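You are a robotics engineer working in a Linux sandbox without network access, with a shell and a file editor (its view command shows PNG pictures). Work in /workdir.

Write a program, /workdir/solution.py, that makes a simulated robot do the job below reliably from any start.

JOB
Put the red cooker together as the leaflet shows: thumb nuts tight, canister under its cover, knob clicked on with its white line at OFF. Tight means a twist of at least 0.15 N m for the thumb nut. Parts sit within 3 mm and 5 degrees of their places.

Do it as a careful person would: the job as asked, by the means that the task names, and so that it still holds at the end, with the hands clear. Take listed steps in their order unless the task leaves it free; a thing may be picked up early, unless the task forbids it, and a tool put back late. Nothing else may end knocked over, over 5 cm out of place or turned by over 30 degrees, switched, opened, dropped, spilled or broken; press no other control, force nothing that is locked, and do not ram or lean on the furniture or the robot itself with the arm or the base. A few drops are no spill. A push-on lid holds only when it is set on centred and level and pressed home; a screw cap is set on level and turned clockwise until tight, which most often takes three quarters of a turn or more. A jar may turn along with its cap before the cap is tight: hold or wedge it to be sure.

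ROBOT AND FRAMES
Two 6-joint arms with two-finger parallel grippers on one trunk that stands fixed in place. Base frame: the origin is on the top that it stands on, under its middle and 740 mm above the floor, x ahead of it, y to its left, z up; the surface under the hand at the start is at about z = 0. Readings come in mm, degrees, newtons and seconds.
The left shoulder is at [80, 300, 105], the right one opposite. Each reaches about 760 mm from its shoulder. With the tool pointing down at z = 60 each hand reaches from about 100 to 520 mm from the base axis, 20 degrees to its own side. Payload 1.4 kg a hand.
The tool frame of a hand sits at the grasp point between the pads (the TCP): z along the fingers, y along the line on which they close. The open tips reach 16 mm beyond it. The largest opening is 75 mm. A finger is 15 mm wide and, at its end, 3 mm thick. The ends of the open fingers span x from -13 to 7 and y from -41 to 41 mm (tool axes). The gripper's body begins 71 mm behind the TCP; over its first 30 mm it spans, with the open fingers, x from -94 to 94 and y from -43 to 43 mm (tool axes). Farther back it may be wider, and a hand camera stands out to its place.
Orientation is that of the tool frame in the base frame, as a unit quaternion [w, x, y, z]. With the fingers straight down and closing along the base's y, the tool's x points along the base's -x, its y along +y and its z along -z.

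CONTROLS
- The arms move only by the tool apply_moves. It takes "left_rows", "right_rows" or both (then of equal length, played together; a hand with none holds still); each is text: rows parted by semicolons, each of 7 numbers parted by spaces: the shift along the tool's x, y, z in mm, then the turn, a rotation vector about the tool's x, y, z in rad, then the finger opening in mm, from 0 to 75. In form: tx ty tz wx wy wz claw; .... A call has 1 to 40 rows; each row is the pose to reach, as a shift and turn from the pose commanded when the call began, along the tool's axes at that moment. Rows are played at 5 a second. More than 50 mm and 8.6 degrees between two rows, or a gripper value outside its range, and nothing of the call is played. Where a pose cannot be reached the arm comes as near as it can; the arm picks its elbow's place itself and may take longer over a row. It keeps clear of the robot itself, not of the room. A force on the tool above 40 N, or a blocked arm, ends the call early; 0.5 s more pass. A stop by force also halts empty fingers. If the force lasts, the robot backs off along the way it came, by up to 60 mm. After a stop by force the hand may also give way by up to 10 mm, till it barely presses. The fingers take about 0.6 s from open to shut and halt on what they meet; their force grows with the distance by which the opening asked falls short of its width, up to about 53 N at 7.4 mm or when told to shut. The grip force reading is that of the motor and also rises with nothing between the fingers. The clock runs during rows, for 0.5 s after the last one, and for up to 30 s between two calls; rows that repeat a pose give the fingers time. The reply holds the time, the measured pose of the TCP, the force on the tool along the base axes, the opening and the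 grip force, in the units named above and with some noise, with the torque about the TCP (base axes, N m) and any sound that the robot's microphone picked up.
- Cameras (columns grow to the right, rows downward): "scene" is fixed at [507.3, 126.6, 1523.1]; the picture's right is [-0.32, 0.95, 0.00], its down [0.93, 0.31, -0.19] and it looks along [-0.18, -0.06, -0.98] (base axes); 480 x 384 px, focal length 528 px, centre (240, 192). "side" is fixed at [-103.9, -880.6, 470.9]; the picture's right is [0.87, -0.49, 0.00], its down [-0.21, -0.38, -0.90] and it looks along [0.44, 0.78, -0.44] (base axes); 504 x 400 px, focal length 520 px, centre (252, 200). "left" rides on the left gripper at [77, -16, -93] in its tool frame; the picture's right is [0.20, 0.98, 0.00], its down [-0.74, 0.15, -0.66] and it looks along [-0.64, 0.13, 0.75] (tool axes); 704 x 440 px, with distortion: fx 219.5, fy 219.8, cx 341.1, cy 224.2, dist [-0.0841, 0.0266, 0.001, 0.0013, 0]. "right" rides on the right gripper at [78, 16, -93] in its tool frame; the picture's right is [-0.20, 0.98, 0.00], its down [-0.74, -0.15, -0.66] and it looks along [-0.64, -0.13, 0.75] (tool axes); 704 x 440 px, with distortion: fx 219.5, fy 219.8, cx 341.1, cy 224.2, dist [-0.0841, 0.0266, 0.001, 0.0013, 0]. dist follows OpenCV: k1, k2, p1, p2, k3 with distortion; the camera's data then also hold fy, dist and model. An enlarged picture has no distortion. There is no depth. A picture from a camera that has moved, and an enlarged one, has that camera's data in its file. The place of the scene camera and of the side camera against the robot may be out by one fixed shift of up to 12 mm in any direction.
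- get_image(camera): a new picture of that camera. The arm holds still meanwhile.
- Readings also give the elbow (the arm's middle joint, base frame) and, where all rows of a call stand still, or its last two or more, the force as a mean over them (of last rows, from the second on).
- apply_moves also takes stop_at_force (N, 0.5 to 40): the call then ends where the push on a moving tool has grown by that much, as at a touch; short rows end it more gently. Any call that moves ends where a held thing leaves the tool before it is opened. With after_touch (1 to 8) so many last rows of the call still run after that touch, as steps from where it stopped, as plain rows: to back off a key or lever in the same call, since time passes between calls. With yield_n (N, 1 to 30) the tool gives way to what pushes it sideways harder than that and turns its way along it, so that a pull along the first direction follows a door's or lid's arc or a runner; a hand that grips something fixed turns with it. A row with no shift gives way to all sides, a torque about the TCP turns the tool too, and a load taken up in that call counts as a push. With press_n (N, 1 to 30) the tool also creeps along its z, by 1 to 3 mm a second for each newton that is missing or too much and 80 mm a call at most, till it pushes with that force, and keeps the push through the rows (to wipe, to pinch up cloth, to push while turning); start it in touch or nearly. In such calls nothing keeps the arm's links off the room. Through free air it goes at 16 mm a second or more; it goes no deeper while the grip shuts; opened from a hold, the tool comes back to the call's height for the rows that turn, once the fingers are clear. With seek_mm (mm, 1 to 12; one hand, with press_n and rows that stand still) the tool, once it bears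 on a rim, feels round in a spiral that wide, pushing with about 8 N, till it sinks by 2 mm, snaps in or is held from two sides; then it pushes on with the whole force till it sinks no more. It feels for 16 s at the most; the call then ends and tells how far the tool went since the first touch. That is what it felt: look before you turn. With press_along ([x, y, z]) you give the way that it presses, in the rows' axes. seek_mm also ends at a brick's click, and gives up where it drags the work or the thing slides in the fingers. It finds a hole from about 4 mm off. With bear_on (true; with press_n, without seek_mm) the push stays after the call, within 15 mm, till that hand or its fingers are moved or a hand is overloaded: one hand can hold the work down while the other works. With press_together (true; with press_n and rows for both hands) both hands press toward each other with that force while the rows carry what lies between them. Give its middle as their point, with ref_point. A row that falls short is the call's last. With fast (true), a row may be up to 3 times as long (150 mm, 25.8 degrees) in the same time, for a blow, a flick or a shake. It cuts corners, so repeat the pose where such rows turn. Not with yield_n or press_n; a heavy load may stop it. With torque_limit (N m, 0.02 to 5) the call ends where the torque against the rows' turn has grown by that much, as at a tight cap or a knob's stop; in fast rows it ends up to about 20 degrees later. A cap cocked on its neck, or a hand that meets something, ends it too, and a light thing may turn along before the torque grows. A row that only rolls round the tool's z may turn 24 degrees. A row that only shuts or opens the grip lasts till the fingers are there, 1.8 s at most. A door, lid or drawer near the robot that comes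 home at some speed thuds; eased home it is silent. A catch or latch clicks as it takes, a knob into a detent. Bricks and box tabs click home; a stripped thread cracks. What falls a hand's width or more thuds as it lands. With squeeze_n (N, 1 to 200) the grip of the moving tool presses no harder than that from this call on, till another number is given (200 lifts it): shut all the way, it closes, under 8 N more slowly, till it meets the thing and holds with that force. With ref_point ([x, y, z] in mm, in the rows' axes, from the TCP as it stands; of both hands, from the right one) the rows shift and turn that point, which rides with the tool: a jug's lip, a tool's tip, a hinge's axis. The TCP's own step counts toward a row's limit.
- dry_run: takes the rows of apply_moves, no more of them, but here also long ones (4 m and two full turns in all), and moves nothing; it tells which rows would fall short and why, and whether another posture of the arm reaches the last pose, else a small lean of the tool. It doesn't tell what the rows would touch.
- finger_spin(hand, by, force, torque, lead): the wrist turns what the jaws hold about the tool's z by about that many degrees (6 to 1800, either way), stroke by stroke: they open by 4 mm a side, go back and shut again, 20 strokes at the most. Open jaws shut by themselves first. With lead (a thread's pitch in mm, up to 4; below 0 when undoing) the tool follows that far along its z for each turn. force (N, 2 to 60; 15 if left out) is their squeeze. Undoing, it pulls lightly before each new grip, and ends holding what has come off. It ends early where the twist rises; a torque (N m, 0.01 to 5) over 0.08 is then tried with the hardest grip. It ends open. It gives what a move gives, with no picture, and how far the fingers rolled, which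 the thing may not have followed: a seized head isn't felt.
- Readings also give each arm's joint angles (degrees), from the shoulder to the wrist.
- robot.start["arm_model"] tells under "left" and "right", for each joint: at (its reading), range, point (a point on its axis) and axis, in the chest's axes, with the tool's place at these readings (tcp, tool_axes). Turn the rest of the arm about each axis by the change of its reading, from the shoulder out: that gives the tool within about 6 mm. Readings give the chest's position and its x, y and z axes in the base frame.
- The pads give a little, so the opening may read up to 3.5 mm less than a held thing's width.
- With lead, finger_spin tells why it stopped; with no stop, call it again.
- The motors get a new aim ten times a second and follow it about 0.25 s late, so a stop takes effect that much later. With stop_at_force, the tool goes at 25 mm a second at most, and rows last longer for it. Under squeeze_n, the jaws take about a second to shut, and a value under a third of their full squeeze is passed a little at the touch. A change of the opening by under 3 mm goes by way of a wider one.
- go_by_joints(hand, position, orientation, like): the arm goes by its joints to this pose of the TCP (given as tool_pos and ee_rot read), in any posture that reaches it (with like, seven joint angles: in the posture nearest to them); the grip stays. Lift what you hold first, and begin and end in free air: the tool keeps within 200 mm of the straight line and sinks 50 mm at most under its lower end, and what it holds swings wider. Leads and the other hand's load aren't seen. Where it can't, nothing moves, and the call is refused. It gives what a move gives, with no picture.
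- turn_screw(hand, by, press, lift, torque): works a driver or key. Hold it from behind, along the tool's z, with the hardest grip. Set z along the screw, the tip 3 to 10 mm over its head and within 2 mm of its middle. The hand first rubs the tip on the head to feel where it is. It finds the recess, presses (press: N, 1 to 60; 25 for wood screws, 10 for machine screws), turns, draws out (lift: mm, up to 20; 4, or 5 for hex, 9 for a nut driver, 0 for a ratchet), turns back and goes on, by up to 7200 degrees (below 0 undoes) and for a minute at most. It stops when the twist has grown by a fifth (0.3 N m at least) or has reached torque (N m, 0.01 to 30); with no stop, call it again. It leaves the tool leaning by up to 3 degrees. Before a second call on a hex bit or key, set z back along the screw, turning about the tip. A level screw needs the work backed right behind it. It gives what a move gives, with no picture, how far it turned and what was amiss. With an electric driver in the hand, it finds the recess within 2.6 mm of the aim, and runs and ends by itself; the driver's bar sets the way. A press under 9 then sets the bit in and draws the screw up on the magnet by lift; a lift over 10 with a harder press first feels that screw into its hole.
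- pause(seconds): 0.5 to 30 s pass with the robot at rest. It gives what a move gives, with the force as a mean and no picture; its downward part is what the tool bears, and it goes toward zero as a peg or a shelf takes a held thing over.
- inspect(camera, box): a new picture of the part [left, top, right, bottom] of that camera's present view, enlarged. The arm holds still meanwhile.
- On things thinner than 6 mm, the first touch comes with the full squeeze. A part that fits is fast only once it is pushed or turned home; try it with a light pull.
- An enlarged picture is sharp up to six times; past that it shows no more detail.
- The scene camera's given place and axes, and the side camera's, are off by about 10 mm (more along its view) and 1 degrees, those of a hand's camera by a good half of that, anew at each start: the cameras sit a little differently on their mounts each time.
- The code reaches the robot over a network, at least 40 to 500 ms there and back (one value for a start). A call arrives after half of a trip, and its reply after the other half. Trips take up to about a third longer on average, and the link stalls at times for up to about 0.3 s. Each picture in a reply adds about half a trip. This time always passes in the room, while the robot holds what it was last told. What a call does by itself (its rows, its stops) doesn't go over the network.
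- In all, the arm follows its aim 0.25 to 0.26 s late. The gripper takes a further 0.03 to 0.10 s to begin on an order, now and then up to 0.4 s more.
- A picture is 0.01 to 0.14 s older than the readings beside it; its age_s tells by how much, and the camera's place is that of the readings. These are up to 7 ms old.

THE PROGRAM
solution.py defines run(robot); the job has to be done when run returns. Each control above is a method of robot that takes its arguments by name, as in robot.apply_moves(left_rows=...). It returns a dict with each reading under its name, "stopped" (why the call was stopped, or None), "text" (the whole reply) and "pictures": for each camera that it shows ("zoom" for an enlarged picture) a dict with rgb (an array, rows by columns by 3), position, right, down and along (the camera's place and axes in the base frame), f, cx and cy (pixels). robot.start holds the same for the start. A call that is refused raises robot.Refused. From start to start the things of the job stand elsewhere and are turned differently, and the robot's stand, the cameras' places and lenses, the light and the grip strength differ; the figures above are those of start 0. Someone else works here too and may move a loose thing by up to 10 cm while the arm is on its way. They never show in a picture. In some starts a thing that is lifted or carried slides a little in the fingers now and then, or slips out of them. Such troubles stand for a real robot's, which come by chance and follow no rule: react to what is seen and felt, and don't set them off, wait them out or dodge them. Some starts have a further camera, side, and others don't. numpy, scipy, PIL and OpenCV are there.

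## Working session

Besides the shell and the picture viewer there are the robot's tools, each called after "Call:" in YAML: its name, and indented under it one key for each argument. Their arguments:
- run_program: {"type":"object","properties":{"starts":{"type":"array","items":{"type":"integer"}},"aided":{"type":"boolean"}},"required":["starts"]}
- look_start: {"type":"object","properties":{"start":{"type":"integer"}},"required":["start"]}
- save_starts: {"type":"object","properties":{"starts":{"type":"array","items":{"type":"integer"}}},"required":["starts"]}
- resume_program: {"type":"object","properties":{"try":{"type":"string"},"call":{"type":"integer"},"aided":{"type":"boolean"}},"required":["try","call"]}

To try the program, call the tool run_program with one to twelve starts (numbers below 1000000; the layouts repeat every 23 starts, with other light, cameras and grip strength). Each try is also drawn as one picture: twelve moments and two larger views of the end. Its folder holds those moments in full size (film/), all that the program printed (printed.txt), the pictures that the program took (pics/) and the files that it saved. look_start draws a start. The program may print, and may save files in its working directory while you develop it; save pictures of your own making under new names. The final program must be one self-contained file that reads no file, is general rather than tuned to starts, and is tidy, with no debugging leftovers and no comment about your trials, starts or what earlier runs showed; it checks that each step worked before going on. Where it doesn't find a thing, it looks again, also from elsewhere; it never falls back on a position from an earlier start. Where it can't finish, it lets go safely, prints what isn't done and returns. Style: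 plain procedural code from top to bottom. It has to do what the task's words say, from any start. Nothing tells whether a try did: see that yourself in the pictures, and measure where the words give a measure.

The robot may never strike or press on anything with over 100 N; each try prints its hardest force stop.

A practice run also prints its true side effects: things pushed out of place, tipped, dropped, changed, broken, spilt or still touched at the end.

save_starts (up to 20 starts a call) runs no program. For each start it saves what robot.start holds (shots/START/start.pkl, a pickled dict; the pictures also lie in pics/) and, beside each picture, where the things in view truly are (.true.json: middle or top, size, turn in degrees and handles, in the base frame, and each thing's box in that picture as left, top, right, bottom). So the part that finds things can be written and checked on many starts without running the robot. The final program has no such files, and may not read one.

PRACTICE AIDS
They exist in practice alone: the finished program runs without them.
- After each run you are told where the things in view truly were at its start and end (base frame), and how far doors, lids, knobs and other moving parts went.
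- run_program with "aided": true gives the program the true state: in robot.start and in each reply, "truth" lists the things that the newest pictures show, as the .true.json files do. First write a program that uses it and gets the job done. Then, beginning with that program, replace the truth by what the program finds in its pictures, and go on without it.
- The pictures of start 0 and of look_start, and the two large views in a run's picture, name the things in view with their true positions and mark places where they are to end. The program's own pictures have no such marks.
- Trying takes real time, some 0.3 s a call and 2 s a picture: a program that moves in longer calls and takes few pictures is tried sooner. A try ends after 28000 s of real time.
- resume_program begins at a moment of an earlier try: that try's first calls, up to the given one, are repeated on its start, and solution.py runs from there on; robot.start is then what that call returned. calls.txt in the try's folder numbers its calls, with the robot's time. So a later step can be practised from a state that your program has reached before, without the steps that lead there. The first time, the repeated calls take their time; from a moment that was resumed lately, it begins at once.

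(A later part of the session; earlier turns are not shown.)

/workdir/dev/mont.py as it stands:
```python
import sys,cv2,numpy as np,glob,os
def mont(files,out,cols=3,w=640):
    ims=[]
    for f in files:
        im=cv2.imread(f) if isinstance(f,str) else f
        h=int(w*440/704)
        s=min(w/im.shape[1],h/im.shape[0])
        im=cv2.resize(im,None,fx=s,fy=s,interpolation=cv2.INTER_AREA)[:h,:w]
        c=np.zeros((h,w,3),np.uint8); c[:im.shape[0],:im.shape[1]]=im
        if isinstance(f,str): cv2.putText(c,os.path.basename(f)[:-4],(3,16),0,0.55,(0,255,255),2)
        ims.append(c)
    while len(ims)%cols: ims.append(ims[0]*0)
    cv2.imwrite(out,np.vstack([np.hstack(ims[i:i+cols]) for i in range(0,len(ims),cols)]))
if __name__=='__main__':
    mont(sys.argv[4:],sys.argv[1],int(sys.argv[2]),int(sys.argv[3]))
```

```bash
cd /workdir; cat src/i_plan.py src/c_parts.py
```

```text
# ---------------------------------------------------------------- choosing hands and grips

def wide_gap(kind, T, width):
    """How far the fingers open to get round a part at pose T."""
    return np.minimum(75.0, width + kind.play + (0 if over_cooker(T[:3, 3]) else 9))


def strain(arm, poses, rise):
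    """How awkward each tool pose is, together with a straight rise from it. Infinite if out of reach."""
    q = joints_at(arm, np.stack([poses, shift(z=rise) @ poses]))
    spare = leeway(q).min(0) - [0, 0, 6, 0, 0, 2]
    cost = (np.maximum(0, 1 - spare / [10, 10, 30, 10, 10, 20]) ** 2).sum(-1) * 3 + ((q[0, ..., 4] - 90) / 45) ** 2
    for failed in arm.failures:
        cost = cost + 3 * np.exp(-(((poses - failed)[..., :2, :] * [3, 3, 3, 0.03]) ** 2).sum((-1, -2)))
    return np.where((spare.min(-1) > 1.5) & (poses[..., 2, 2] < -0.3), cost + (poses[..., 2, 1] / 0.3) ** 2, np.inf)


def crowding(arm, T, gap, packed):
    """How tight a tool pose is for the arm. Infinite if it would touch anything."""
    hand = hand_balls(arm.side, gap)
    outer, own = room(arm, joints_at(arm, T), hand, packed, alone=True)
    if outer < -1.5 or own < 0:
        return np.inf
    body = clearance(placed_balls(T, hand[hand[:, 2] < -40]), packed)
    return max(0, 1 - outer / 3) + 2 * max(0, 1 - body / 14) + max(0, 1 - own / 12)


def grip_costs(arm, kind, T, grips, rise, gaps=None, packed=None, sweep=0):
    """For each grip, the cost of holding a part at pose T with it, and the best of the poses that look like T.

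    With a sweep, the hand also has to be able to turn the part clockwise by so many of its periods.
    """
    alike = T @ kind.spins
    poses = alike[:, None] @ grips
    costs = strain(arm, poses, rise)
    if packed is not None:
        for spin, grip in zip(*np.nonzero(np.isfinite(costs))):
            costs[spin, grip] += crowding(arm, poses[spin, grip], gaps[grip], packed)
    costs = np.max([np.roll(costs, k, 0) for k in range(sweep + 1)], 0)
    return costs.min(0), alike[costs.argmin(0)]


def lift_of(kind, T):
    """How far a part has to rise straight to come free."""
    return kind.entry + 10 if kind is PRONG or carry(T, kind.corners)[:, 2].max() > 70 else 12


def ground_under(kind, T):
    """The plane of the table or board on which a part lies."""
    return np.array([[0, 0, 1, 2 - min(carry(T, kind.corners)[:, 2].min(), BOARD)]])


def pick_costs(arm, thing, T, grips, widths):
    kind = thing.kind
    packed = obstacles([thing], hulls_at(kind.shape, T) * (kind is not RING) + [ground_under(kind, T)], max(-cell.berth, 0))
    return grip_costs(arm, kind, T, grips, lift_of(kind, T), wide_gap(kind, T, widths), packed)


def put_costs(arm, thing, T, seated, grips, widths, gone=()):
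    """At a seat, the hand must not lean so far that its camera cannot look down on the work."""
    kind = thing.kind
    costs, ends = grip_costs(arm, kind, T, grips, kind.entry + 9 if seated else 12, widths + kind.play,
                             obstacles([thing, *gone], [ground_under(kind, T)]), 3 if seated and kind is NUT else 0)
    return np.where(seated & (grips[:, 2, 0] < -0.6), np.inf, costs), ends


def tipping(kind, costs):
    """For each grip, the least cost of putting a part down with the hand leaning as for a nearby grip, and that grip."""
    tips = abs(LEANS[:, None] - LEANS)
    table = costs.reshape(-1, 1, len(LEANS)) + np.where(tips <= kind.tip, (tips / 12) ** 2, np.inf)
    return table.min(-1).ravel(), (table.argmin(-1) + len(LEANS) * np.arange(len(table))[:, None]).ravel()


def plan_carry(thing, start, end, seated):
    """The best arm and grip to take a thing from start to end in one go."""
    kind, plans = thing.kind, [Record(cost=np.inf)]
    for arm in cell.arms:
        picks, puts = [grip_costs(arm, kind, T, kind.grips, 0)[0] for T in (start, end)]
        to_pick = np.isfinite(picks + (puts if seated else tipping(kind, puts)[0]))
        to_put = to_pick if seated else np.isfinite(puts + tipping(kind, picks)[0])
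        if to_pick.any():
            starts = np.array([start] * len(picks))
            picks[to_pick], starts[to_pick] = pick_costs(arm, thing, start, kind.grips[to_pick], kind.widths[to_pick])
            puts[to_put] = put_costs(arm, thing, end, seated, kind.grips[to_put], kind.widths[to_put])[0]
            puts, leans = (puts, range(len(puts))) if seated else tipping(kind, puts)
            costs = picks + puts + kind.dislike
            k = costs.argmin()
            plans.append(Record(cost=costs[k], thing=thing, arm=arm, start=starts[k], end=end, seated=seated, seat=None,
                                grip=kind.grips[k], width=kind.widths[k], tipped=kind.grips[leans[k]] @ inv(kind.grips[k])))
    return min(plans, key=lambda plan: plan.cost)


def free_spots(thing, rest):
    """Poses at which a thing can lie in this way on the table or a board, where these were seen to be bare."""
    kind, spots = thing.kind, []
    packed = obstacles(without=[thing])
    reach = np.r_[np.ptp(carry(rest, kind.corners), axis=0)[:2] / 2 + 12, 0]
    patch = np.stack(np.meshgrid(*[np.linspace(-r, r, int(r / 4) + 1) for r in reach]), -1).reshape(-1, 3)
    for x in range(130, 521, 30):
        for y in middle_of(cell.cooker)[1] + np.arange(-510, 511, 30):
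            for yaw in range(0, kind.period if tilt_of(rest) < 1 else 360, 45):
                T = shift(x, y) @ turn(2, yaw)
                balls = np.c_[carry(shift(z=12) @ T, patch), np.full(len(patch), 10)]
                if cell.bare[plan_index(balls)].all() and clearance(balls, packed) > 0:
                    spots.append(shift(z=BOARD / 2) @ T @ rest)
    return spots


def plan_relay(thing, goal, rest):
    """The best way to lay a thing on a free spot from where either hand can take it on.

    From upright it goes on to the goal, and from its side to upright.
    """
    kind, grips, widths, upright = thing.kind, thing.kind.grips, thing.kind.widths, tilt_of(rest) < 1
    picks = np.array([pick_costs(arm, thing, thing.T, grips, widths)[0] for arm in cell.arms]) + kind.dislike
    if upright:
        onward = np.array([put_costs(arm, thing, goal, True, grips, widths)[0] for arm in cell.arms]) + kind.dislike
    else:
        onward = np.where(grips[:, 2, 2] < -0.45, 0, np.inf)
    best, spots, hopes = Record(cost=np.inf), free_spots(thing, rest), []
    for T in spots:
        there = np.array([grip_costs(arm, kind, T, grips, 15)[0] for arm in cell.arms])
        hopes.append((picks + [tipping(kind, c)[0] for c in there]).min() + (there + onward).min()
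                     + norm(T[:3, 3] - thing.T[:3, 3]) / 1000)
    for rank, k in enumerate(np.argsort(hopes)[:30]):
        if hopes[k] + 0.1 * rank + 0.3 >= best.cost:
            break
        plan = plan_carry(thing, thing.T, spots[k], False)
        if plan.cost < best.cost:
            plan.cost += (np.array([pick_costs(arm, thing, spots[k], grips, widths)[0] for arm in cell.arms]) + onward).min()
            best = min(best, plan, key=lambda p: p.cost)
    best.cost += 2 if upright else 12
    return best


def plan_prongs(seats):
    """The first move of the cheapest series that fills the sockets. A prong may go from socket to socket."""
    holders = [holder_of(PRONG, seat) for seat in seats] + loose(PRONG)
    poses = [thing.T if thing else cell.cooker.T @ seats[k] for k, thing in enumerate(holders)]
    things = [thing or make_thing(PRONG, T) for thing, T in zip(holders, poses)]
    picks = [[pick_costs(arm, thing, thing.T, PRONG.grips, PRONG.widths)[0] for arm in cell.arms] for thing in things]
    puts = [[put_costs(arm, thing, thing.T, True, PRONG.grips, PRONG.widths, loose(PRONG))[0] for arm in cell.arms]
            for thing in things[:4]]
    moves = (np.array(picks)[:, None] + puts + PRONG.dislike).min((2, 3)) + 2
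    queue, done = [(0.0, [bool(thing) for thing in holders], [])], set()
    best = (sum(queue[0][1][:4]), 0.0, [])
    while queue:
        cost, filled, series = heapq.heappop(queue)
        best = max(best, (sum(filled[:4]), -cost, series))
        if tuple(filled) not in done:
            done.add(tuple(filled))
            for a, b in np.argwhere(np.isfinite(moves)).tolist():
                in_the_way = [k for k in np.flatnonzero(filled) if norm(middle_of(things[k]) - middle_of(things[b])) < 50]
                if filled[a] and not filled[b] and set(in_the_way) <= {a}:
                    after = [(full and k != a) or k == b for k, full in enumerate(filled)]
                    heapq.heappush(queue, (cost + moves[a, b], after, series + [(a, b)]))
    if not best[2]:
        return Record(cost=np.inf)
    a, b = best[2][0]
    plan = plan_carry(holders[a], poses[a], poses[b], True)
    plan.seat = seats[b]
    return plan


def plan_step(kind, seats):
    """The next move that brings a loose part to an empty seat, or nearer to it. One that is already at a seat goes first."""
    pairs = [(thing, seat) for thing in loose(kind) for seat in seats if not holder_of(kind, seat)]
    begun = [(thing, seat) for thing, seat in pairs if (off_seat(kind, thing.T, seat) < [11, 30, 7]).all()]
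    plans = [plan_prongs(seats)] if kind is PRONG and not begun else []
    for thing, seat in [] if plans else begun or pairs:
        end = cell.cooker.T @ seat
        plans.append(plan_carry(thing, shift(z=max(0, (thing.T - end)[2, 3])) @ end if begun else thing.T, end, True))
        plans[-1].seat = seat
    for rest, worth in zip(kind.rests, (3, 20)):
        if not begun and min(plan.cost for plan in plans) > (20 if kind is PRONG else worth):
            plans.append(plan_relay(pairs[0][0], cell.cooker.T @ pairs[0][1], rest))
    return min(plans, key=lambda plan: plan.cost)


# ---------------------------------------------------------------- the parts

BOARD = 8.0
DECK = 60.0
FLOOR = DECK + 3
STUDS = [(62, 62), (-62, -62)]
BAY = shift(158.8, 30.7)
SPINDLE = shift(159, -93)
ROUND = 15
LEANS = np.arange(-65, 71, 5)


def peg(r, z0, z1, tip_r, taper):
    return merge(cone(r, z0, r, z1 - taper, 1, (0,)), cone(r, z1 - taper, tip_r, z1, 1, (1,)))


def pegs_shape():
    return merge(peg(8.9, 62, 81.8, 6.5, 4.8), *[moved(peg(3, 62, 72.4, 2, 3.1), shift(*xy)) for xy in STUDS])


def cooker_shape():
    yoke = [prism(rect(x0, x1, -66.7, -61.8), 11, z, 2)
            for x0, x1, z in ((-27.6, -17.7, 43.5), (-17.7, 17.7, 23.3), (17.7, 27.6, 43.5))]
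    bay = merge(walls(-46.8, 46.8, -90.7, 90.7, 3.5, 11, 71.7, 3), prism(rect(-19.8, 19.8, 79.2, 87.2), 11, 37.8, 2), *yoke)
    valve = merge(rounded(-47.1, 46.6, -30, 32.9, 8, 72.6, 5.2, 3), peg(3, 72.6, 82.8, 1.8, 2.8),
                  loop([(-30, -5.1), (-23, 0), (-30, 5.1)], 72.8, 1))
    return merge(rounded(-111.5, 112, -122.6, 122.6, 8, 62, 5.2, 3), walls(-111, 111, -111, 111, 3.1, 62, 67.7, 3),
                 pegs_shape(), moved(bay, BAY), moved(valve, SPINDLE))


def pan_shape():
    outer = rect(58.4, 97.6, -6.6, 6.6)
    socket = merge(solid(outer, 3, 17), loop(outer, 17, 1.2, 1), loop(rect(60.8, 95.2, -4.2, 4.2), 17, 1.2, -1))
    return merge(walls(-105, 105, -105, 105, 2, 0, 22, 3), solid(rect(-105, 105, -105, 105), 0, 3), circle(11.4, 3, 1.5),
                 *[moved(circle(4.3, 3, 1.2), shift(*xy)) for xy in STUDS],
                 *[moved(socket, turn(2, a)) for a in (0, 90, 180, 270)])


def nut_shape():
    return merge(cone(13, 7, 13, 18, 1), cone(8, 0, 8, 7, 1), circle(3.25, 18, 0.7), circle(3.25, 0, 0.7))


def base_shape():
    return merge(cone(22.1, 0, 22.1, 9, 1.5), cone(28, 9, 28, 18, 1.5), cone(18, 18, 18, 23.5, 1.5),
                 cone(18, 23.5, 16.5, 25, 1.5, (1,)), circle(9.5, 25, 1.2), circle(9.5, 0, 1.2))


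def ring_shape():
    return merge(cone(29, 0, 29, 14, 1.5), circle(18.55, 14, 1.5), circle(18.55, 0, 1.5))


def cap_shape():
    return merge(cone(17.5, 0, 17.5, 8.5, 1.5), cone(29, 8.5, 29, 16, 1.5))


def prong_shape():
    outline = np.array([(-4, 2.1), (-2.2, 0.3), (25.9, 0.3), (27.7, 2.1), (27.7, 45.6), (21.9, 51.7), (-27.7, 51.7),
                        (-27.7, 43.7), (-4, 32)])
    pieces = [solid([*piece, (-4, 51.7)], -2.95, 2.95) for piece in (outline[:6], outline[6:])]
    return moved(merge(cage(outline, -2.95, 2.95, 1.2), *pieces), turn(0, 90))


def knob_shape():
    return merge(cone(19, 0, 16, 11.2, 1.2), rounded(-17.9, 17.9, -5.8, 5.8, 9.2, 26.2, 2.5, 1),
                 loop(rect(-17, -3, -1.5, 1.5), 26.4, 0.6, 1))


def canister_shape():
    band = merge(circle(25, 37.9, 2, 1), circle(25, 54.4, 2, -1))
    body = merge(cone(25, -48.5, 25, -45.7, 2, ()), cone(25, -45.7, 25, 70.4, 2), cone(25, 70.4, 24, 77.5, 2, ()))
    nose = merge(cone(2, -77.5, 2, -69.4, 1), cone(15.2, -69.4, 15.2, -58.5, 1.5, (0,)), cone(18.2, -58.5, 25, -48.5, 2, ()))
    return moved(merge(band, body, nose), turn(0, -90))


def cover_shape():
    return merge(prism(rect(-47, 47, -91, 91), 6, 8.4, 3), solid(rect(-42, 42, -86, 86), 0, 6),
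                 rounded(-5.8, 5.8, -27.8, 27.8, 7.4, 26, 3, 1.2))


def all_round(T, step):
    return [turn(2, a) @ T for a in range(0, 360, step)]


def both_ways(*poses):
    return [T @ turn(2, a) for T in poses for a in (0, 180)]


def grip_at(pinch, lean):
    """The tool's pose with the pads' middle at the pinch, closing along its y, the tips equally low at any lean."""
    T = turn(1, 180 - lean) @ shift(1, 0, -9.5)
    lowest = carry(T, [[6.1, 0, 15.2], [0.5, 0, 16], [-5.1, 0, 15.2]])[:, 2].min()
    return pinch @ shift(z=-6.5 - lowest) @ T


def kind(name, shape, paint, period, count=1, lies=(), proof=0.47, guide=None, play=0.0, entry=0.0, peek=0.0, slop=(2.4, 2.4),
         proud=0.0, tip=0, pinches=()):
    """What is known of a part. Turned about its z by the period it looks the same. It also lies rolled about its x.

    It counts as found if the share proof of its edges shows. The guide is the part that centres it. It is lined up
    at the height peek over its seat and engages at the height entry, from as far off as the slop (along its x
    and y). Until it is screwed or pressed home, it stands proud by so much. The fingers open by play to let go
    of it, and with up to tip degrees of lean it then rights itself. Its pinches come in groups, each with its width
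    there, the best first.
    """
    middle = (shape.points.min(0) + shape.points.max(0)) / 2
    outline = np.concatenate([edges_from(shape, eye).points for eye in ([900, 600, 300], [-900, -600, 300])])
    corners = outline[ConvexHull(outline).vertices]
    rests = [turn(0, roll) @ shift(*-middle) for roll in (0, *lies)]
    grips = [(grip_at(pinch, lean), width, ((lean - 8) / 22) ** 2 + rank ** 1.5)
             for rank, (width, group) in enumerate(pinches) for pinch in group for lean in LEANS]
    return Record(name=name, shape=shape, paint=paint, period=period, count=count, proof=proof, guide=guide, play=play,
                  entry=entry, peek=peek or entry + 12, slop=slop, proud=proud, tip=tip, middle=middle, corners=corners,
                  radius=norm(corners - middle).max(), rests=[shift(z=-carry(T, corners)[:, 2].min()) @ T for T in rests],
                  spins=np.array(all_round(EYE, period)), grips=np.array([g[0] for g in grips]),
                  widths=np.array([g[1] for g in grips]), dislike=np.array([g[2] for g in grips]))


def from_aside(height, rolls, out=0.0):
    """Pinches along a part's x, for when it lies rolled about that axis."""
    return both_ways(*[shift(z=height) @ turn(0, -roll) @ shift(z=out) @ ACROSS for roll in rolls])


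ACROSS = turn(2, 90)
COOKER = kind('cooker', cooker_shape(), 'red', 360, proof=0.3)
PAN = kind('drip pan', pan_shape(), 'black', 180, guide=COOKER, play=12, entry=13, peek=16,
           pinches=[(2, both_ways(*[turn(2, a) @ shift(x, 104, 14.5) for a in (0, 90) for x in (-26, 26)]))])
NUT = kind('thumb nut', nut_shape(), 'brass', ROUND, count=2, lies=(90, 180, 54), proof=0.44, guide=COOKER, play=14,
           entry=9.5, tip=25, slop=(1.2, 1.2), proud=6.3,
           pinches=[(26, [shift(z=13)]), (26, [shift(z=12.5) @ turn(1, roll) for roll in (90, -90)])])
BASE = kind('burner base', base_shape(), 'steel', ROUND, guide=COOKER, play=12, entry=19, pinches=[(56, [shift(z=13.5)])])
RING = kind('flame ring', ring_shape(), 'brass', ROUND, guide=BASE, play=12, entry=7,
            pinches=[(58, [shift(z=10.5)]), (12, both_ways(shift(0, 23, 10.5)))])
CAP = kind('burner cap', cap_shape(), 'black', ROUND, guide=RING, play=12, entry=9, pinches=[(58, [shift(z=14.5)])])
PRONG = kind('pot prong', prong_shape(), 'black', 360, count=4, lies=(90, -90), proof=0.58, guide=PAN, play=7, entry=14,
             slop=(2, 1.5), pinches=[(56, from_aside(42, (0,))), (56, from_aside(46, (0,))),
                                     (5.9, both_ways(shift(11, 0, 38), shift(-8, 0, 43))), (56, from_aside(45, (90, -90), 5))])
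KNOB = kind('control knob', knob_shape(), 'black', 360, lies=(110, -110, 180), proof=0.52, guide=COOKER, play=14,
            entry=10, tip=40, slop=(1.2, 1.2), proud=5,
            pinches=[(11.6, both_ways(shift(z=20))), (35.8, from_aside(20, (0,))), (35.8, from_aside(17, (90, -90)))])
CANISTER = kind('gas canister', canister_shape(), 'blue', 360, guide=COOKER, play=5, entry=25, peek=67,
                pinches=[(50, both_ways(*[shift(0, y, z) @ ACROSS for y in ys]))
                         for ys, z in (([8], -3), ([-20, 36], -3), ([8, -20, 36], 2))])
COVER = kind('canister cover', cover_shape(), 'red', 180, guide=COOKER, play=14, entry=6, slop=(2, 2),
             pinches=[(55.6, [shift(z=18)]), (11.6, [shift(z=18) @ ACROSS])])

# The steps of the leaflet: each part with its seats in the cooker's frame.
STEPS = [(PAN, [shift(z=DECK)]),
         (NUT, [shift(*xy, FLOOR) for xy in STUDS]),
         (BASE, [shift(z=FLOOR)]),
         (RING, [shift(z=FLOOR + 18)]),
         (CAP, [shift(z=FLOOR + 23.5)]),
         (PRONG, all_round(shift(66, 0, FLOOR), 90)),
         (KNOB, [SPINDLE @ shift(z=72.8)]),
         (CANISTER, [BAY @ shift(0, 0.3, 41)]),
         (COVER, [BAY @ shift(z=66)])]
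```

```bash
cd /workdir; cat src/e_room.py src/f_move.py
```

```text
# ---------------------------------------------------------------- what is known of the room

cell = Record()
BERTH = 3


class Setback(Exception):
    """A step did not work out and has to be taken again."""


def make_arm(name, side):
    """The true joint angles differ from the read ones by the offsets, and the whole hand is off by the drift.

    For the readings to come out as wanted, the motors have to aim beyond them by the sag.
    """
    zero = np.zeros(6)
    return Record(name=name, side=side, offsets=zero, drift=np.zeros(3), read=zero, want=zero, sag=zero, aim=zero,
                  swaying=False, in_step=False, gap=75.0, held=None, width=0.0, grip=EYE, steady_grip=EYE, steady_score=0.0, first_grip=EYE,
                  open_hand=hand_balls(side, 75), parked=folded(-45), failures=[], given_mount=EYE, seen_mount=EYE, mount=EYE)


def make_thing(kind, T):
    """Once a thing is mounted, its place holds its pose in the cooker's frame. Looks are counted anew after each grasp."""
    return Record(kind=kind, T=T, place=None, looks=0)


def other(arm):
    return cell.arms[arm is cell.arms[0]]


def pose_at(arm, q):
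    """The tool's true pose when the joints read q."""
    return shift(*arm.drift) @ links(arm.side, q + arm.offsets)[-1]


def joints_at(arm, T):
    return joints_for(arm.side, shift(*-arm.drift) @ T) - arm.offsets


def tool(arm):
    return pose_at(arm, arm.read)


def body_at(arm, q, hand):
    foot, forearm, balls = arm_balls(arm.side, q + arm.offsets, hand)
    return foot, forearm + [*arm.drift, 0], balls + [*arm.drift, 0]


def middle_of(thing):
    return carry(thing.T, thing.kind.middle)


def on_edge(kind, T):
    """Whether this is a prong that stands upright."""
    return kind is PRONG and tilt_of(T) < 38


def forget(thing):
    cell.things = [t for t in cell.things if t is not thing or t.place is not None]


def hulls_at(m, T, swell=0.0):
    return [planes @ inv(T) - [0, 0, 0, swell] for planes in m.hulls]


def leaflet():
    """The space behind the cooker where the leaflet leans."""
    return hull([[x, cell.middle + y, z] for y in (-222, 222) for x, z in ((cell.foot, 0), (900, 0), (cell.foot + 200, 275), (900, 275))])


def footings():
    """The foot of the robot's pole and the foot plates of its arms."""
    return merge(cone(56, 0, 56, 65, 9), *[solid(rect(20, 100, y - 104, y + 104), 0, 8) for y in (300, -300)])


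def fence():
    """The table, the robot's footings and pole, the leaflet, and the walls behind and to the left."""
    pole = merge(cone(40, 0, 40, 130, 9), moved(cone(30, 0, 80, 800, 9), shift(z=110) @ turn(1, -20)))
    hulls = [np.array([[0, 0, 1, 3.0]])] + footings().hulls + pole.hulls
    if cell.cooker:
        spots = np.array([middle_of(thing) for thing in cell.things])
        back, left = max(725, spots[:, 0].max() + 60), max(cell.middle + 580, spots[:, 1].max() + 60)
        hulls += leaflet().hulls + [np.array([[-1, 0, 0, back]]), np.array([[0, -1, 0, left]])]
    return hulls


def obstacles(without=(), extra=(), squeeze=0.0):
    """All that a hand must keep off, less the squeeze. Loose things are given the further berth."""
    hulls = fence() + cell.fixtures + list(extra)
    for thing in cell.things:
        if not any(thing is t for t in (*without, *[arm.held for arm in cell.arms])):
            exact = thing.kind is COOKER or thing.place is not None
            hulls += hulls_at(thing.kind.shape, thing.T, -squeeze if exact else cell.berth)
    return bundle(hulls)


def room(arm, q, hand, packed, alone=False):
    """The least distance from the arm to the obstacles, and to the robot itself. Alone, the other arm is parked."""
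    foot, forearm, balls = body_at(arm, q, hand)
    moving, mate = np.r_[forearm, balls], other(arm)
    mate_balls = np.concatenate(body_at(mate, mate.parked if alone else mate.read, mate.open_hand[::2]))
    read_foot, _, read_hand = arm_balls(arm.side, q, arm.open_hand)
    return (clearance(np.r_[foot[-2:], moving], packed),
            min(separation(foot, balls) + 8, separation(read_foot, read_hand) + 6, separation(GUARDED, read_hand),
                separation(moving, mate_balls) - 20))


def bulk(arm):
    """Balls that cover the hand and what it holds."""
    hand = hand_balls(arm.side, max(arm.gap, cell.reply[arm.name + '_finger_gap']))
    if arm.held is None:
        return hand
    points = arm.held.kind.shape.points
    points = carry(arm.grip, points[::len(points) // 70 + 1])
    return np.r_[hand, np.c_[points, np.full(len(points), 2.0)]]


# ---------------------------------------------------------------- moving

TUCKED = np.array([-15.0, 85, 65, 90])


def ask(control, **arguments):
    """Call a control of the robot and take in its readings."""
    try:
        reply = getattr(cell.robot, control)(**arguments)
    except cell.robot.Refused as refusal:
        raise Setback(f'{control} was refused: {refusal}') from None
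    take_readings(reply)
    return reply


def read_pose(reply, arm):
    T = shift(*reply[arm.name + '_tool_pos'])
    T[:3, :3] = Rotation.from_quat(np.roll(reply[arm.name + '_ee_rot'], -1)).as_matrix()
    return T


def take_readings(reply):
    cell.reply = reply
    for arm in cell.arms:
        arm.read = joints_for(arm.side, read_pose(reply, arm))


def finger_gap(arm):
    return cell.reply[arm.name + '_finger_gap']


def push_on(arm):
    return cell.reply[arm.name + '_force'][2]


def start_afresh(arm):
    arm.aim, arm.want, arm.sag, arm.in_step = arm.read, arm.read, np.zeros(6), False


def play(arm, aims, pace=30.0, **options):
    """Lead the motors through these joint angles, by about pace mm a row. False if the arm was held up."""
    rows, degrees = [arm.aim], min(7.5, pace / 2)
    for aim in aims:
        poses = [links(arm.side, q)[-1] for q in np.linspace(rows[-1], aim, 7)]
        steps = [inv(a) @ b for a, b in zip(poses, poses[1:])]
        count = 6 * max(max(norm(D[:3, 3]) / pace, angle_of(D) / degrees) for D in steps)
        rows += list(np.linspace(rows[-1], aim, int(count) + 2)[1:])
    rows, arm.swaying = rows[1:] + rows[-1:], rows[-1][2] < 48
    for first in range(0, len(rows), 40):
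        back = inv(links(arm.side, arm.aim)[-1])
        text = '; '.join(' '.join(f'{v:.5f}' for v in (*to_twist(back @ links(arm.side, q)[-1]), arm.gap))
                         for q in rows[first:first + 40])
        reply = ask('apply_moves', **{arm.name + '_rows': text}, **options)
        arm.aim = rows[first:first + 40][-1]
        if reply['stopped'] or 'out of reach' in reply['text']:
            start_afresh(arm)
            return False
    return True


def follow(arm, path, pace=30.0, **options):
    """Go through these readings of the joints, allowing for the sag so far."""
    arm.want = path[-1]
    return play(arm, np.clip(np.array(path) + arm.sag, LOWEST + 0.5, HIGHEST - 0.5), pace, **options)


def straight(arm, goal, pace):
    """Joint angles along the straight line to the goal."""
    start = pose_at(arm, arm.want)
    way = to_twist(inv(start) @ goal)
    count = int(max(norm(way[:3]), 2 * np.degrees(norm(way[3:]))) / (0.7 * pace)) + 1
    path = joints_at(arm, np.array([start @ from_twist(way * k / count) for k in range(1, count + 1)]))
    if leeway(path[-1]).min() < -1:
        raise Setback('the pose is out of reach')
    return path


def glide(arm, goal, pace=8.0, **options):
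    """Go straight to a tool pose. Gives the way from where the tool came to rest to the goal."""
    if not follow(arm, straight(arm, goal, pace), pace, **options):
        raise Setback(f'the {arm.name} arm was held up')
    return goal[:3, 3] - tool(arm)[:3, 3]


def make_up(arm, miss):
    """From now on aim farther by this way, with the three big joints."""
    J = np.array([(pose_at(arm, arm.read + 0.01 * e) - tool(arm))[:3, 3] for e in np.eye(6)[:3]]).T * 100
    arm.sag = arm.sag + np.r_[np.linalg.solve(J.T @ J + 0.02 * np.eye(3), J.T @ miss), 0, 0, 0]


def learn_sag(arm, gain):
    arm.sag = np.clip(arm.sag + gain * (arm.want - arm.read), -6, 6)


def settle(arm, goal):
    """Go to a tool pose in free air, and learn how far each joint sags there."""
    for _ in range(3):
        miss = glide(arm, goal, 12)
        if push_on(arm) > 12:
            raise Setback(f'the {arm.name} hand has met something')
        if norm(miss) < 2.5 and abs(arm.want - arm.read).max() < 1:
            break
        learn_sag(arm, 0.8)


def swoop(arm, goal, tolerance):
    """Come down onto a pose again and again by the same loop, so that the joints' friction acts alike, until it is met."""
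    aside = turn(2, -arm.side * arm.read[0])[:3, 1]
    loop_poses = [shift(*(s * aside + h * UP)) @ goal for s, h in ((0, 4), (3, 8), (3, 8), (1, 6), (0, 4), (0, 2), (0, 0))]
    for _ in range(5):
        if not follow(arm, joints_at(arm, np.array(loop_poses)), 10):
            raise Setback(f'the {arm.name} arm was held up')
        miss = (goal @ arm.grip - tool(arm) @ arm.grip)[:3, 3]
        if norm(miss[:2]) < tolerance and abs(miss[2]) < 1.3 and angle_of(inv(goal) @ tool(arm)) < 0.7:
            break
        learn_sag(arm, 0.85)


def set_gap(arm, gap, **options):
    arm.gap = float(np.clip(gap, 0, 75))
    play(arm, [arm.aim] * 3, **options)


def above(arm, T, height):
    """Joint angles with the tool so high above a pose, leaning outward no more than it must."""
    bearing = np.degrees(np.arctan2(T[1, 3] - 300 * arm.side, T[0, 3] - 60))
    pivot = shift(*T[:3, 3]) @ turn(2, bearing)
    choices = joints_at(arm, np.array([shift(z=height) @ pivot @ turn(1, -lean) @ inv(pivot) @ T for lean in range(0, 60, 2)]))
    best = choices[np.argmax(np.minimum(leeway(choices).min(1), 3))]
    return np.clip(best, LOWEST + 2, HIGHEST - 2)


def hover(arm, T, height):
    """Joint angles about so high above a pose, and farther out if the hand needs room from its own arm."""
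    outward = unit(np.r_[T[0, 3] - 60, T[1, 3] - 300 * arm.side, 0])
    choices = [above(arm, shift(*out * outward) @ T, height) for out in (0, 10, 20, 30, 45)]
    hand, packed = bulk(arm), obstacles()
    return max(choices, key=lambda q: min(*room(arm, q, hand, packed), 8))


def route(arm, goal, margin):
    """The lowest way to the goal by the joints that keeps the margin from everything, else the clearest.

    Also gives by how much it falls short of the margin.
    """
    hand, packed, start, random = bulk(arm), obstacles(), arm.read, np.random.default_rng(0)
    ends = np.array([pose_at(arm, q) for q in (start, goal)])
    slack = np.array([room(arm, q, hand, packed) for q in (start, goal)])

    def way_out(k, height, tuck, stray):
        up = above(arm, ends[k], height) if height and ends[k][2, 2] < -0.5 else (start, goal)[k]
        out = up + np.r_[0, tuck * (TUCKED - up[1:5]), 0] + random.normal(0, stray, 6) * [1, 1, 1, 1, 1, 2]
        return [up, np.clip(out, LOWEST + 2, HIGHEST - 2) if stray else out]

    def judge(path, to_beat):
        verdict = (False, 0.0)
        for q in np.concatenate([np.linspace(a, b, int(abs(b - a).max() / 4) + 2)[1:] for a, b in zip([start] + path, path)]):
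            rooms, away = room(arm, q, hand, packed), norm(ends[:, :3, 3] - pose_at(arm, q)[:3, 3])
            wanted = np.minimum([margin, 8], (slack - 2 + 0.3 * away[:, None]).min(0))
            verdict = bool((rooms < np.minimum(slack.min(0), 6) - 4).any()), max(verdict[1], *(wanted - rooms))
            if verdict >= to_beat:
                break
        return verdict

    plain = [(0, 0, 0), (40, 0, 0), (80, 0, 0), (120, 0, 0), (50, 0.3, 0), (50, 0.6, 0), (50, 1, 0), (0, 0.5, 0), (0, 1, 0)]
    best, best_path = (True, 0.0), None
    for count, style in enumerate(plain + list(random.uniform([0, 0, 4], [60, 0.8, 14], (300, 3)))):
        path = [start, *way_out(0, *style), *way_out(1, *style)[::-1], goal]
        path = [b for a, b in zip(path, path[1:]) if abs(b - a).max() > 1e-6] or [goal]
        verdict = judge(path, best)
        if verdict < best:
            best, best_path = verdict, path
        if best <= (False, 0 if count < len(plain) - 1 else margin * (0.3 + count / 200)):
            break
    if best_path is None:
        raise Setback(f'the {arm.name} arm has no clear way')
    return best_path, best[1]


def travel(arm, goal, margin=20.0):
    """Go to joint angles through free air. Out there, bring the record of the motors' aim back in step."""
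    path, shortfall = route(arm, goal, margin)
    if not follow(arm, path, 22 if arm.held or shortfall > margin / 3 else 36):
        raise Setback(f'the {arm.name} arm was held up')
    if not arm.in_step:
        T = links(arm.side, arm.aim)[-1]
        ask('go_by_joints', hand=arm.name, position=T[:3, 3].tolist(),
            orientation=np.roll(Rotation.from_matrix(T[:3, :3]).as_quat(), 1).tolist())
        arm.in_step = True


def park(arm, bearings=(-45, -25)):
    """Fold the arm away, at the first of the bearings where there is room."""
    hand, packed = bulk(arm), obstacles()
    arm.parked = folded(next((b for b in bearings if min(room(arm, folded(b), hand, packed)) > 20), 0))
    if abs(arm.parked - arm.read).max() > 8:
        travel(arm, arm.parked)
```

```bash
cd /workdir; cat dev/ed.py; cat dev/z_debug.py; cat dev/dv.py; ls shots | wc -l; ls shots | tr '\n' ' '
```

```text
import glob
def _p(p): return glob.glob('/workdir/src/'+p+'_*.py')[0] if len(p)==1 else p
def sub(p,a,b):
    p=_p(p); s=open(p).read(); assert a in s,(p,a); open(p,'w').write(s.replace(a,b))
def between(p,a,b,new):
    p=_p(p); s=open(p).read(); i=s.index(a); j=s.index(b,i) if b else len(s); open(p,'w').write(s[:i]+new+s[j:])
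def func(new):
    """replace the top-level function that new begins with"""
    import re
    name=re.match(r'def (\w+)',new.lstrip()).group(1)
    for p in glob.glob('/workdir/src/*.py'):
        s=open(p).read(); m=re.search(r'^def '+name+r'\(.*?(?=\n\n\n\S|\n*\Z)',s,re.S|re.M)
        if m: open(p,'w').write(s[:m.start()]+new.strip()+s[m.end():]); return
    raise KeyError(name)
def drop(name):
    import re
    for p in glob.glob('/workdir/src/*.py'):
        s=open(p).read(); m=re.search(r'^def '+name+r'\(.*?(\n\n\n(?=\S)|\Z)',s,re.S|re.M)
        if m: open(p,'w').write((s[:m.start()]+s[m.end():]).rstrip()+'\n'); return
    raise KeyError(name)


# ================= dev harness
import pickle, os, io, time, json, traceback, glob
np.set_printoptions(precision=2, suppress=True, linewidth=200)
KN = {'red cooker': COOKER, 'drip pan': PAN, 'thumb nut': NUT, 'burner base': BASE, 'flame ring': RING, 'burner cap': CAP, 'pot prong': PRONG,
      'control knob': KNOB, 'blue gas canister': CANISTER, 'canister cover': COVER}
KINDS_ = {k.name: k for k in KN.values()}
DEV = Record(log=[], n=0, truth=[], t0=time.time(), ck={}, overlay=True, quiet=False)
def tpose(t):
    k = KN[t['name']]; x, y, z = t['centre']
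    if k is COOKER: return shift(x, y) @ turn(2, t['yaw']) @ shift(-46.3)
    return shift(x, y, z) @ turn(2, t['yaw']) @ shift(*-k.middle)
class Pk(pickle.Pickler):
    def persistent_id(self, o):
        if isinstance(o, Record) and hasattr(o, 'paint') and KINDS_.get(o.name) is o: return o.name
        if isinstance(o, Spy): return 'robot'
class Upk(pickle.Unpickler):
    def persistent_load(self, i): return KINDS_.get(i)
import builtins
OUT = io.StringIO()
def print(*a, **k): builtins.print(*a, **k, file=OUT)
def say(*a): print('[%d]' % DEV.n, *a)
class Spy:
    def __init__(s, r): s.r = r; s.start = r.start; s.Refused = r.Refused; s.keep('start', {}, r.start)
    def keep(s, name, kw, r):
        d = {k: v for k, v in r.items() if k != 'pictures'}
        d['pictures'] = {c: {k: v for k, v in p.items() if k != 'rgb'} for c, p in r.get('pictures', {}).items()}
        if r.get('truth'):
            DEV.truth = r['truth']
        DEV.log.append((DEV.n, name, kw, d, [(a.aim.copy(), a.sag.copy()) for a in getattr(cell, 'arms', [])]))
        if name != 'start':
            odd = [l for l in r.get('text', '').split('\n') if l and not l.startswith(('time_s', 'left_', 'right_', 'chest', 'left joints', 'right joints', 'stops so far'))]
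            if (odd or r.get('stopped')) and name != 'inspect': say('!!', name, r.get('stopped'), ' / '.join(odd)[:300])
    def __getattr__(s, name):
        def f(**kw):
            DEV.n += 1; assert time.time() - DEV.t0 < 4600, 'too slow'
            try: r = getattr(s.r, name)(**kw)
            except s.Refused as e:
                say('REFUSED', name, e); DEV.log.append((DEV.n, name, kw, dict(refused=str(e)), [])); raise
            s.keep(name, kw, r); return r
        return f
def tw(T): return to_twist(T) * [1, 1, 1, 57.3, 57.3, 57.3]
_sight = sight
def sight(view, m, guesses, reach, trust, behind=(), keep=5):
    fit = _sight(view, m, guesses, reach, trust, behind, keep)
    who = traceback.extract_stack()[-2].name
    if not DEV.quiet: say('  %s %.2f d' % (who, fit.score), fit.T[:3, 3] - guesses[0][:3, 3], 'a', tw(inv(guesses[0]) @ fit.T)[3:], 'sd', np.sqrt(np.diag(np.linalg.inv(fit.firmness + trust)))[:3])
    DEV.log.append((DEV.n, 'fit', who, dict(score=fit.score, seen=fit.seen, px=visible_edges(view, m, fit.seen, blockers_in(view, behind)).pixels.astype(np.float32)), []))
    return fit
def traced(name):
    f = globals()[name]
    def g(*a, **k):
        if name == 'plan_step':
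            b = io.BytesIO(); Pk(b).dump(vars(cell)); open('ck%04d.pkl' % DEV.n, 'wb').write(b.getvalue())
        r = f(*a, **k)
        if name == 'plan_step' and r.cost < 1e9:
            say('PLAN %s %s cost %.1f' % (a[0].name, r.arm.name, r.cost), 'from', r.start[:3, 3], 'tilt %.0f' % tilt_of(r.start), 'to', r.end[:3, 3], 'seated', r.seated, 'lean %.0f' % np.degrees(np.arcsin(-r.grip[2, 0])), 'w', r.width, 't=%.0f cpu=%.0f' % (time.time() - DEV.t0, time.process_time()))
        if name == 'adjust': say('adjust', cell.cooker.T[:2, 3], '%.1f' % yaw_of(cell.cooker.T), *[np.r_[x.offsets, x.drift].round(1) for x in cell.arms], tw(inv(cell.given_scene) @ cell.scene))
        if name == 'set_gap' and not DEV.quiet: say('  gap', a[1], '->', finger_gap(a[0]), cell.reply[a[0].name + '_grasp_force'])
        if name == 'sink': say('  sink left %.1f' % r, cell.reply[a[0].name + '_force'], (tool(a[0]) - a[1])[:2, 3])
        if name == 'swoop': say('  swoop', tw(inv(a[1]) @ tool(a[0])))
        if name == 'off_seat' and r[0] < 25: say('  off_seat', r, tw(inv(cell.cooker.T @ a[2]) @ a[1]), [(t['centre'], t['yaw'], t['tilt']) for t in DEV.truth if KN.get(t['name']) is a[0] and norm(t['centre'] - a[1][:3, 3]) < 40])
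        if name == 'stroke_range': say('  strokes', r)
        if name == 'twist_on' and DEV.ck.get('tw') != DEV.n: DEV.ck['tw'] = DEV.n; print('%.2f' % r, end=' ')
        if name in ('insert', 'set_down'):
            say('TRUE', [(t['centre'], t['yaw'], t['tilt'], {k: v for k, v in t.items() if k not in ('name', 'centre', 'yaw', 'tilt', 'size', 'foot_top_z')}) for t in DEV.truth if KN.get(t['name']) is a[0].thing.kind or t['name'] == 'red cooker'])
        return r
    globals()[name] = g
for _n in ('plan_step', 'adjust', 'set_gap', 'insert', 'set_down', 'sink', 'swoop', 'off_seat', 'stroke_range', 'twist_on'): traced(_n)
_search = search
def search(arm, kinds, on_cooker=False):
    n = len(cell.things); _search(arm, kinds, on_cooker)
    def err(th):
        ts = [t for t in DEV.truth if KN.get(t['name']) is th.kind]
        if not ts: return '?'
        t = min(ts, key=lambda t: norm(t['centre'] - middle_of(th)))
        return '%.0f' % norm(t['centre'] - middle_of(th)) + ('/y%.0f' % wrap(yaw_of(th.T) - t['yaw'], th.kind.period) if th.kind.period > ROUND else '') + ('/t%.0f:%.0f' % (tilt_of(th.T), t['tilt']) if max(t['tilt'], tilt_of(th.T)) > 4 else '')
    say('SEARCH', arm and arm.name, ' '.join(t.kind.name.split()[-1] + ' ' + err(t) for t in cell.things[n:]), '| missing', [k.name for k in kinds if missing(k)])
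class Setback(Exception):
    def __init__(s, text): say('SETBACK', text); super().__init__(text); DEV.ck['sb'] = DEV.ck.get('sb', 0) + 1; assert DEV.ck['sb'] < 11, 'too many setbacks'
_run = run
def run(robot):
    try:
        if RESUME:
            DEV.n = RESUME[1]
            vars(cell).update(Upk(open('/workdir/runs/%s/ck%04d.pkl' % tuple(RESUME), 'rb')).load()); cell.robot = Spy(robot)
            cell.berth = 3
            for t in cell.things: t.looks = 0
            for a in cell.arms: vars(a).update({**vars(make_arm(a.name, a.side)), **vars(a)})
            globals().update(wake=lambda r: None, get_ready=lambda: None)
            if 'experiment' in globals(): return experiment()
        _run(Spy(robot))
    except Exception:
        print(traceback.format_exc())
    finally:
        say('END t=%.0f cpu=%.0f' % (time.time() - DEV.t0, time.process_time()))
        open('dev.txt', 'w').write(OUT.getvalue())
        pickle.dump(DEV.log, open('log.pkl', 'wb'))
import pickle,glob,sys,os
os.environ.setdefault('OPENBLAS_NUM_THREADS','1')
for _f in sorted(glob.glob('/workdir/src/[a-y]_*.py')): exec(compile(open(_f).read(),_f,'exec'))
from mont import mont
np.set_printoptions(precision=2,suppress=True,linewidth=200)
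def draw(view,m,T,blockers=(),im=None,col=(0,255,0),s=2):
    if im is None: im=cv2.resize((255*(view.rgb[...,::-1]/255.)**0.7).astype(np.uint8),None,fx=s,fy=s,interpolation=cv2.INTER_CUBIC)
    e=visible_edges(view,m,T,blockers)
    for p in e.pixels: cv2.circle(im,tuple(np.round(((p+.5)*s-.5)*4).astype(int).tolist()),5,col,-1,cv2.LINE_AA,2)
    return im
def load(run): return pickle.load(open(f'/workdir/runs/{run}/log.pkl','rb'))
def truth_pose(L,name,k=0):
    t=[t for t in L[0][2]['truth'] if t['name']==name][k]
    return shift(*t['centre'][:2],t['centre'][2]-t['size'][2]/2 if name!='red cooker' else 0)@turn(2,t['yaw'])
def zooms(L):
    out=[];last=None
    for i,(n,k,r) in enumerate(L):
        if 'left_tool_pos' in r: last=r
        if n=='inspect':
            v=make_view(r['pictures']['zoom']); v.cam=k['camera']; v.r=last; v.i=i; v.box=k['box']; out.append(v)
    return out
def toolpose(r,h):
    q=r[h+'_ee_rot']; T=shift(*r[h+'_tool_pos']); T[:3,:3]=Rotation.from_quat([*q[1:],q[0]]).as_matrix(); return T
def ortho(view,T,x0,x1,y0,y1,z,s=4,grid=10):
    X,Y=np.meshgrid(np.arange(x0,x1,1/s),np.arange(y1,y0,-1/s))
    px=project(view,carry(T,np.stack([X,Y,X*0+z],-1))).astype(np.float32)
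    im=cv2.remap((255*(view.rgb[...,::-1]/255.)**0.7).astype(np.uint8),px,None,cv2.INTER_CUBIC); o=im.copy()
    for x in range(int(np.ceil(x0/grid))*grid,int(x1),grid):
        u=int((x-x0)*s); cv2.line(o,(u,0),(u,9999),(255,255,0),1)
    for y in range(int(np.ceil(y0/grid))*grid,int(y1),grid):
        v=int((y1-y)*s); cv2.line(o,(0,v),(9999,v),(255,255,0),1)
    im=cv2.addWeighted(im,.75,o,.25,0)
    for x in range(int(np.ceil(x0/grid/2))*grid*2,int(x1),grid*2): cv2.putText(im,str(x),(int((x-x0)*s)-8,12),0,.4,(0,255,255),1)
    for y in range(int(np.ceil(y0/grid/2))*grid*2,int(y1),grid*2): cv2.putText(im,str(y),(0,int((y1-y)*s)+4),0,.4,(0,255,255),1)
    return im

def rviews(run):
    """views of a run made with the harness, by call number"""
    run=glob.glob(f'/workdir/runs/{run}')[0]; L=pickle.load(open(run+'/log.pkl','rb'))
    Z=sorted(glob.glob(run+'/pics/*zoom.png'),key=lambda s:int(s.split('/')[-1].split('_')[0])); C=[e[0] for e in L if e[1]=='inspect' and 'refused' not in e[3]]; Z=dict(zip(C,Z[-len(C):]))
    out={}; last=None
    for e in L:
        if 'left_tool_pos' in e[3]: last=e[3]
        if e[1]=='inspect' and e[0] in Z:
            v=make_view(dict(e[3]['pictures']['zoom'],rgb=cv2.imread(Z[e[0]])[...,::-1])); v.cam=e[2]['camera']; v.r=last; v.state=e[4]; v.n=e[0]; v.given=v.T; v.who=[x[2] for x in L if x[0]==e[0] and x[1]=='fit']; out[e[0]]=v
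    return L,out
class Upk(pickle.Unpickler):
    def persistent_load(self,i): return next((k for k in globals().values() if isinstance(k,Record) and getattr(k,'name',0)==i and hasattr(k,'paint')),None)
def restore(run,n=None):
    run=glob.glob(f'/workdir/runs/{run}')[0]; fs=sorted(glob.glob(run+'/ck*.pkl')); fs=[f for f in fs if n is None or int(f[-8:-4])<=n] or fs[:1]
    vars(cell).update(Upk(open(fs[-1],'rb')).load()); cell.berth=3
    for t in cell.things: t.looks=0
    for a in cell.arms: vars(a).update({**vars(make_arm(a.name,a.side)),**vars(a)})
def dress(v):
    arm=v.arm=next((a for a in cell.arms if a.name==v.cam),None); v.screens=[]; cell.reply=v.r
    if arm:
        arm.read=v.read=joints_for(arm.side,v.given@inv(arm.given_mount)); v.screens=hulls_at(finger_hulls(finger_gap(arm)),inv(arm.mount))
    v.T=eye_of(arm); return v
def tw(T): return to_twist(T)*[1,1,1,57.3,57.3,57.3]

def mosaic(run):
    """the 25 scene tiles of a run as one view (cached)"""
    run=os.path.basename(glob.glob(f'/workdir/runs/{run}')[0]); f=f'/workdir/tmp/mos_{run}.pkl'
    if os.path.exists(f): return pickle.load(open(f,'rb'))
    L=pickle.load(open(f'/workdir/runs/{run}/log.pkl','rb')); lens=L[0][3]['pictures']['scene']
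    Z=sorted(glob.glob(f'/workdir/runs/{run}/pics/*zoom.png'),key=lambda s:int(s.split('/')[-1].split('_')[0]))
    im=np.zeros((1843,2304,3),np.uint8)
    I=[e for e in L if e[1]=='inspect']; k0=[e[2]['box'] for e in I].index([0,0,100,80])
    for z,e in list(zip(Z,I))[k0:k0+25]:
        p=e[3]['pictures']['zoom']; s=4.8*lens['f']/p['f']
        M=np.array([[s,0,lens['cx']*4.8-.5-s*(p['cx']-.5)],[0,s,lens['cy']*4.8-.5-s*(p['cy']-.5)]])
        cv2.warpAffine(cv2.imread(z)[...,::-1].copy(),M,(2304,1843),im,cv2.INTER_NEAREST,cv2.BORDER_TRANSPARENT)
    out=dict(lens,rgb=im,f=4.8*lens['f'],cx=4.8*lens['cx'],cy=4.8*lens['cy']),L[0][3],[e[3] for e in L if e[0]<I[k0][0] and 'left_tool_pos' in e[3]][-1]
    pickle.dump(out,open(f,'wb')); return out
23
0 1 10 11 12 13 14 15 16 17 18 19 2 20 21 22 3 4 5 6 7 8 9 
```

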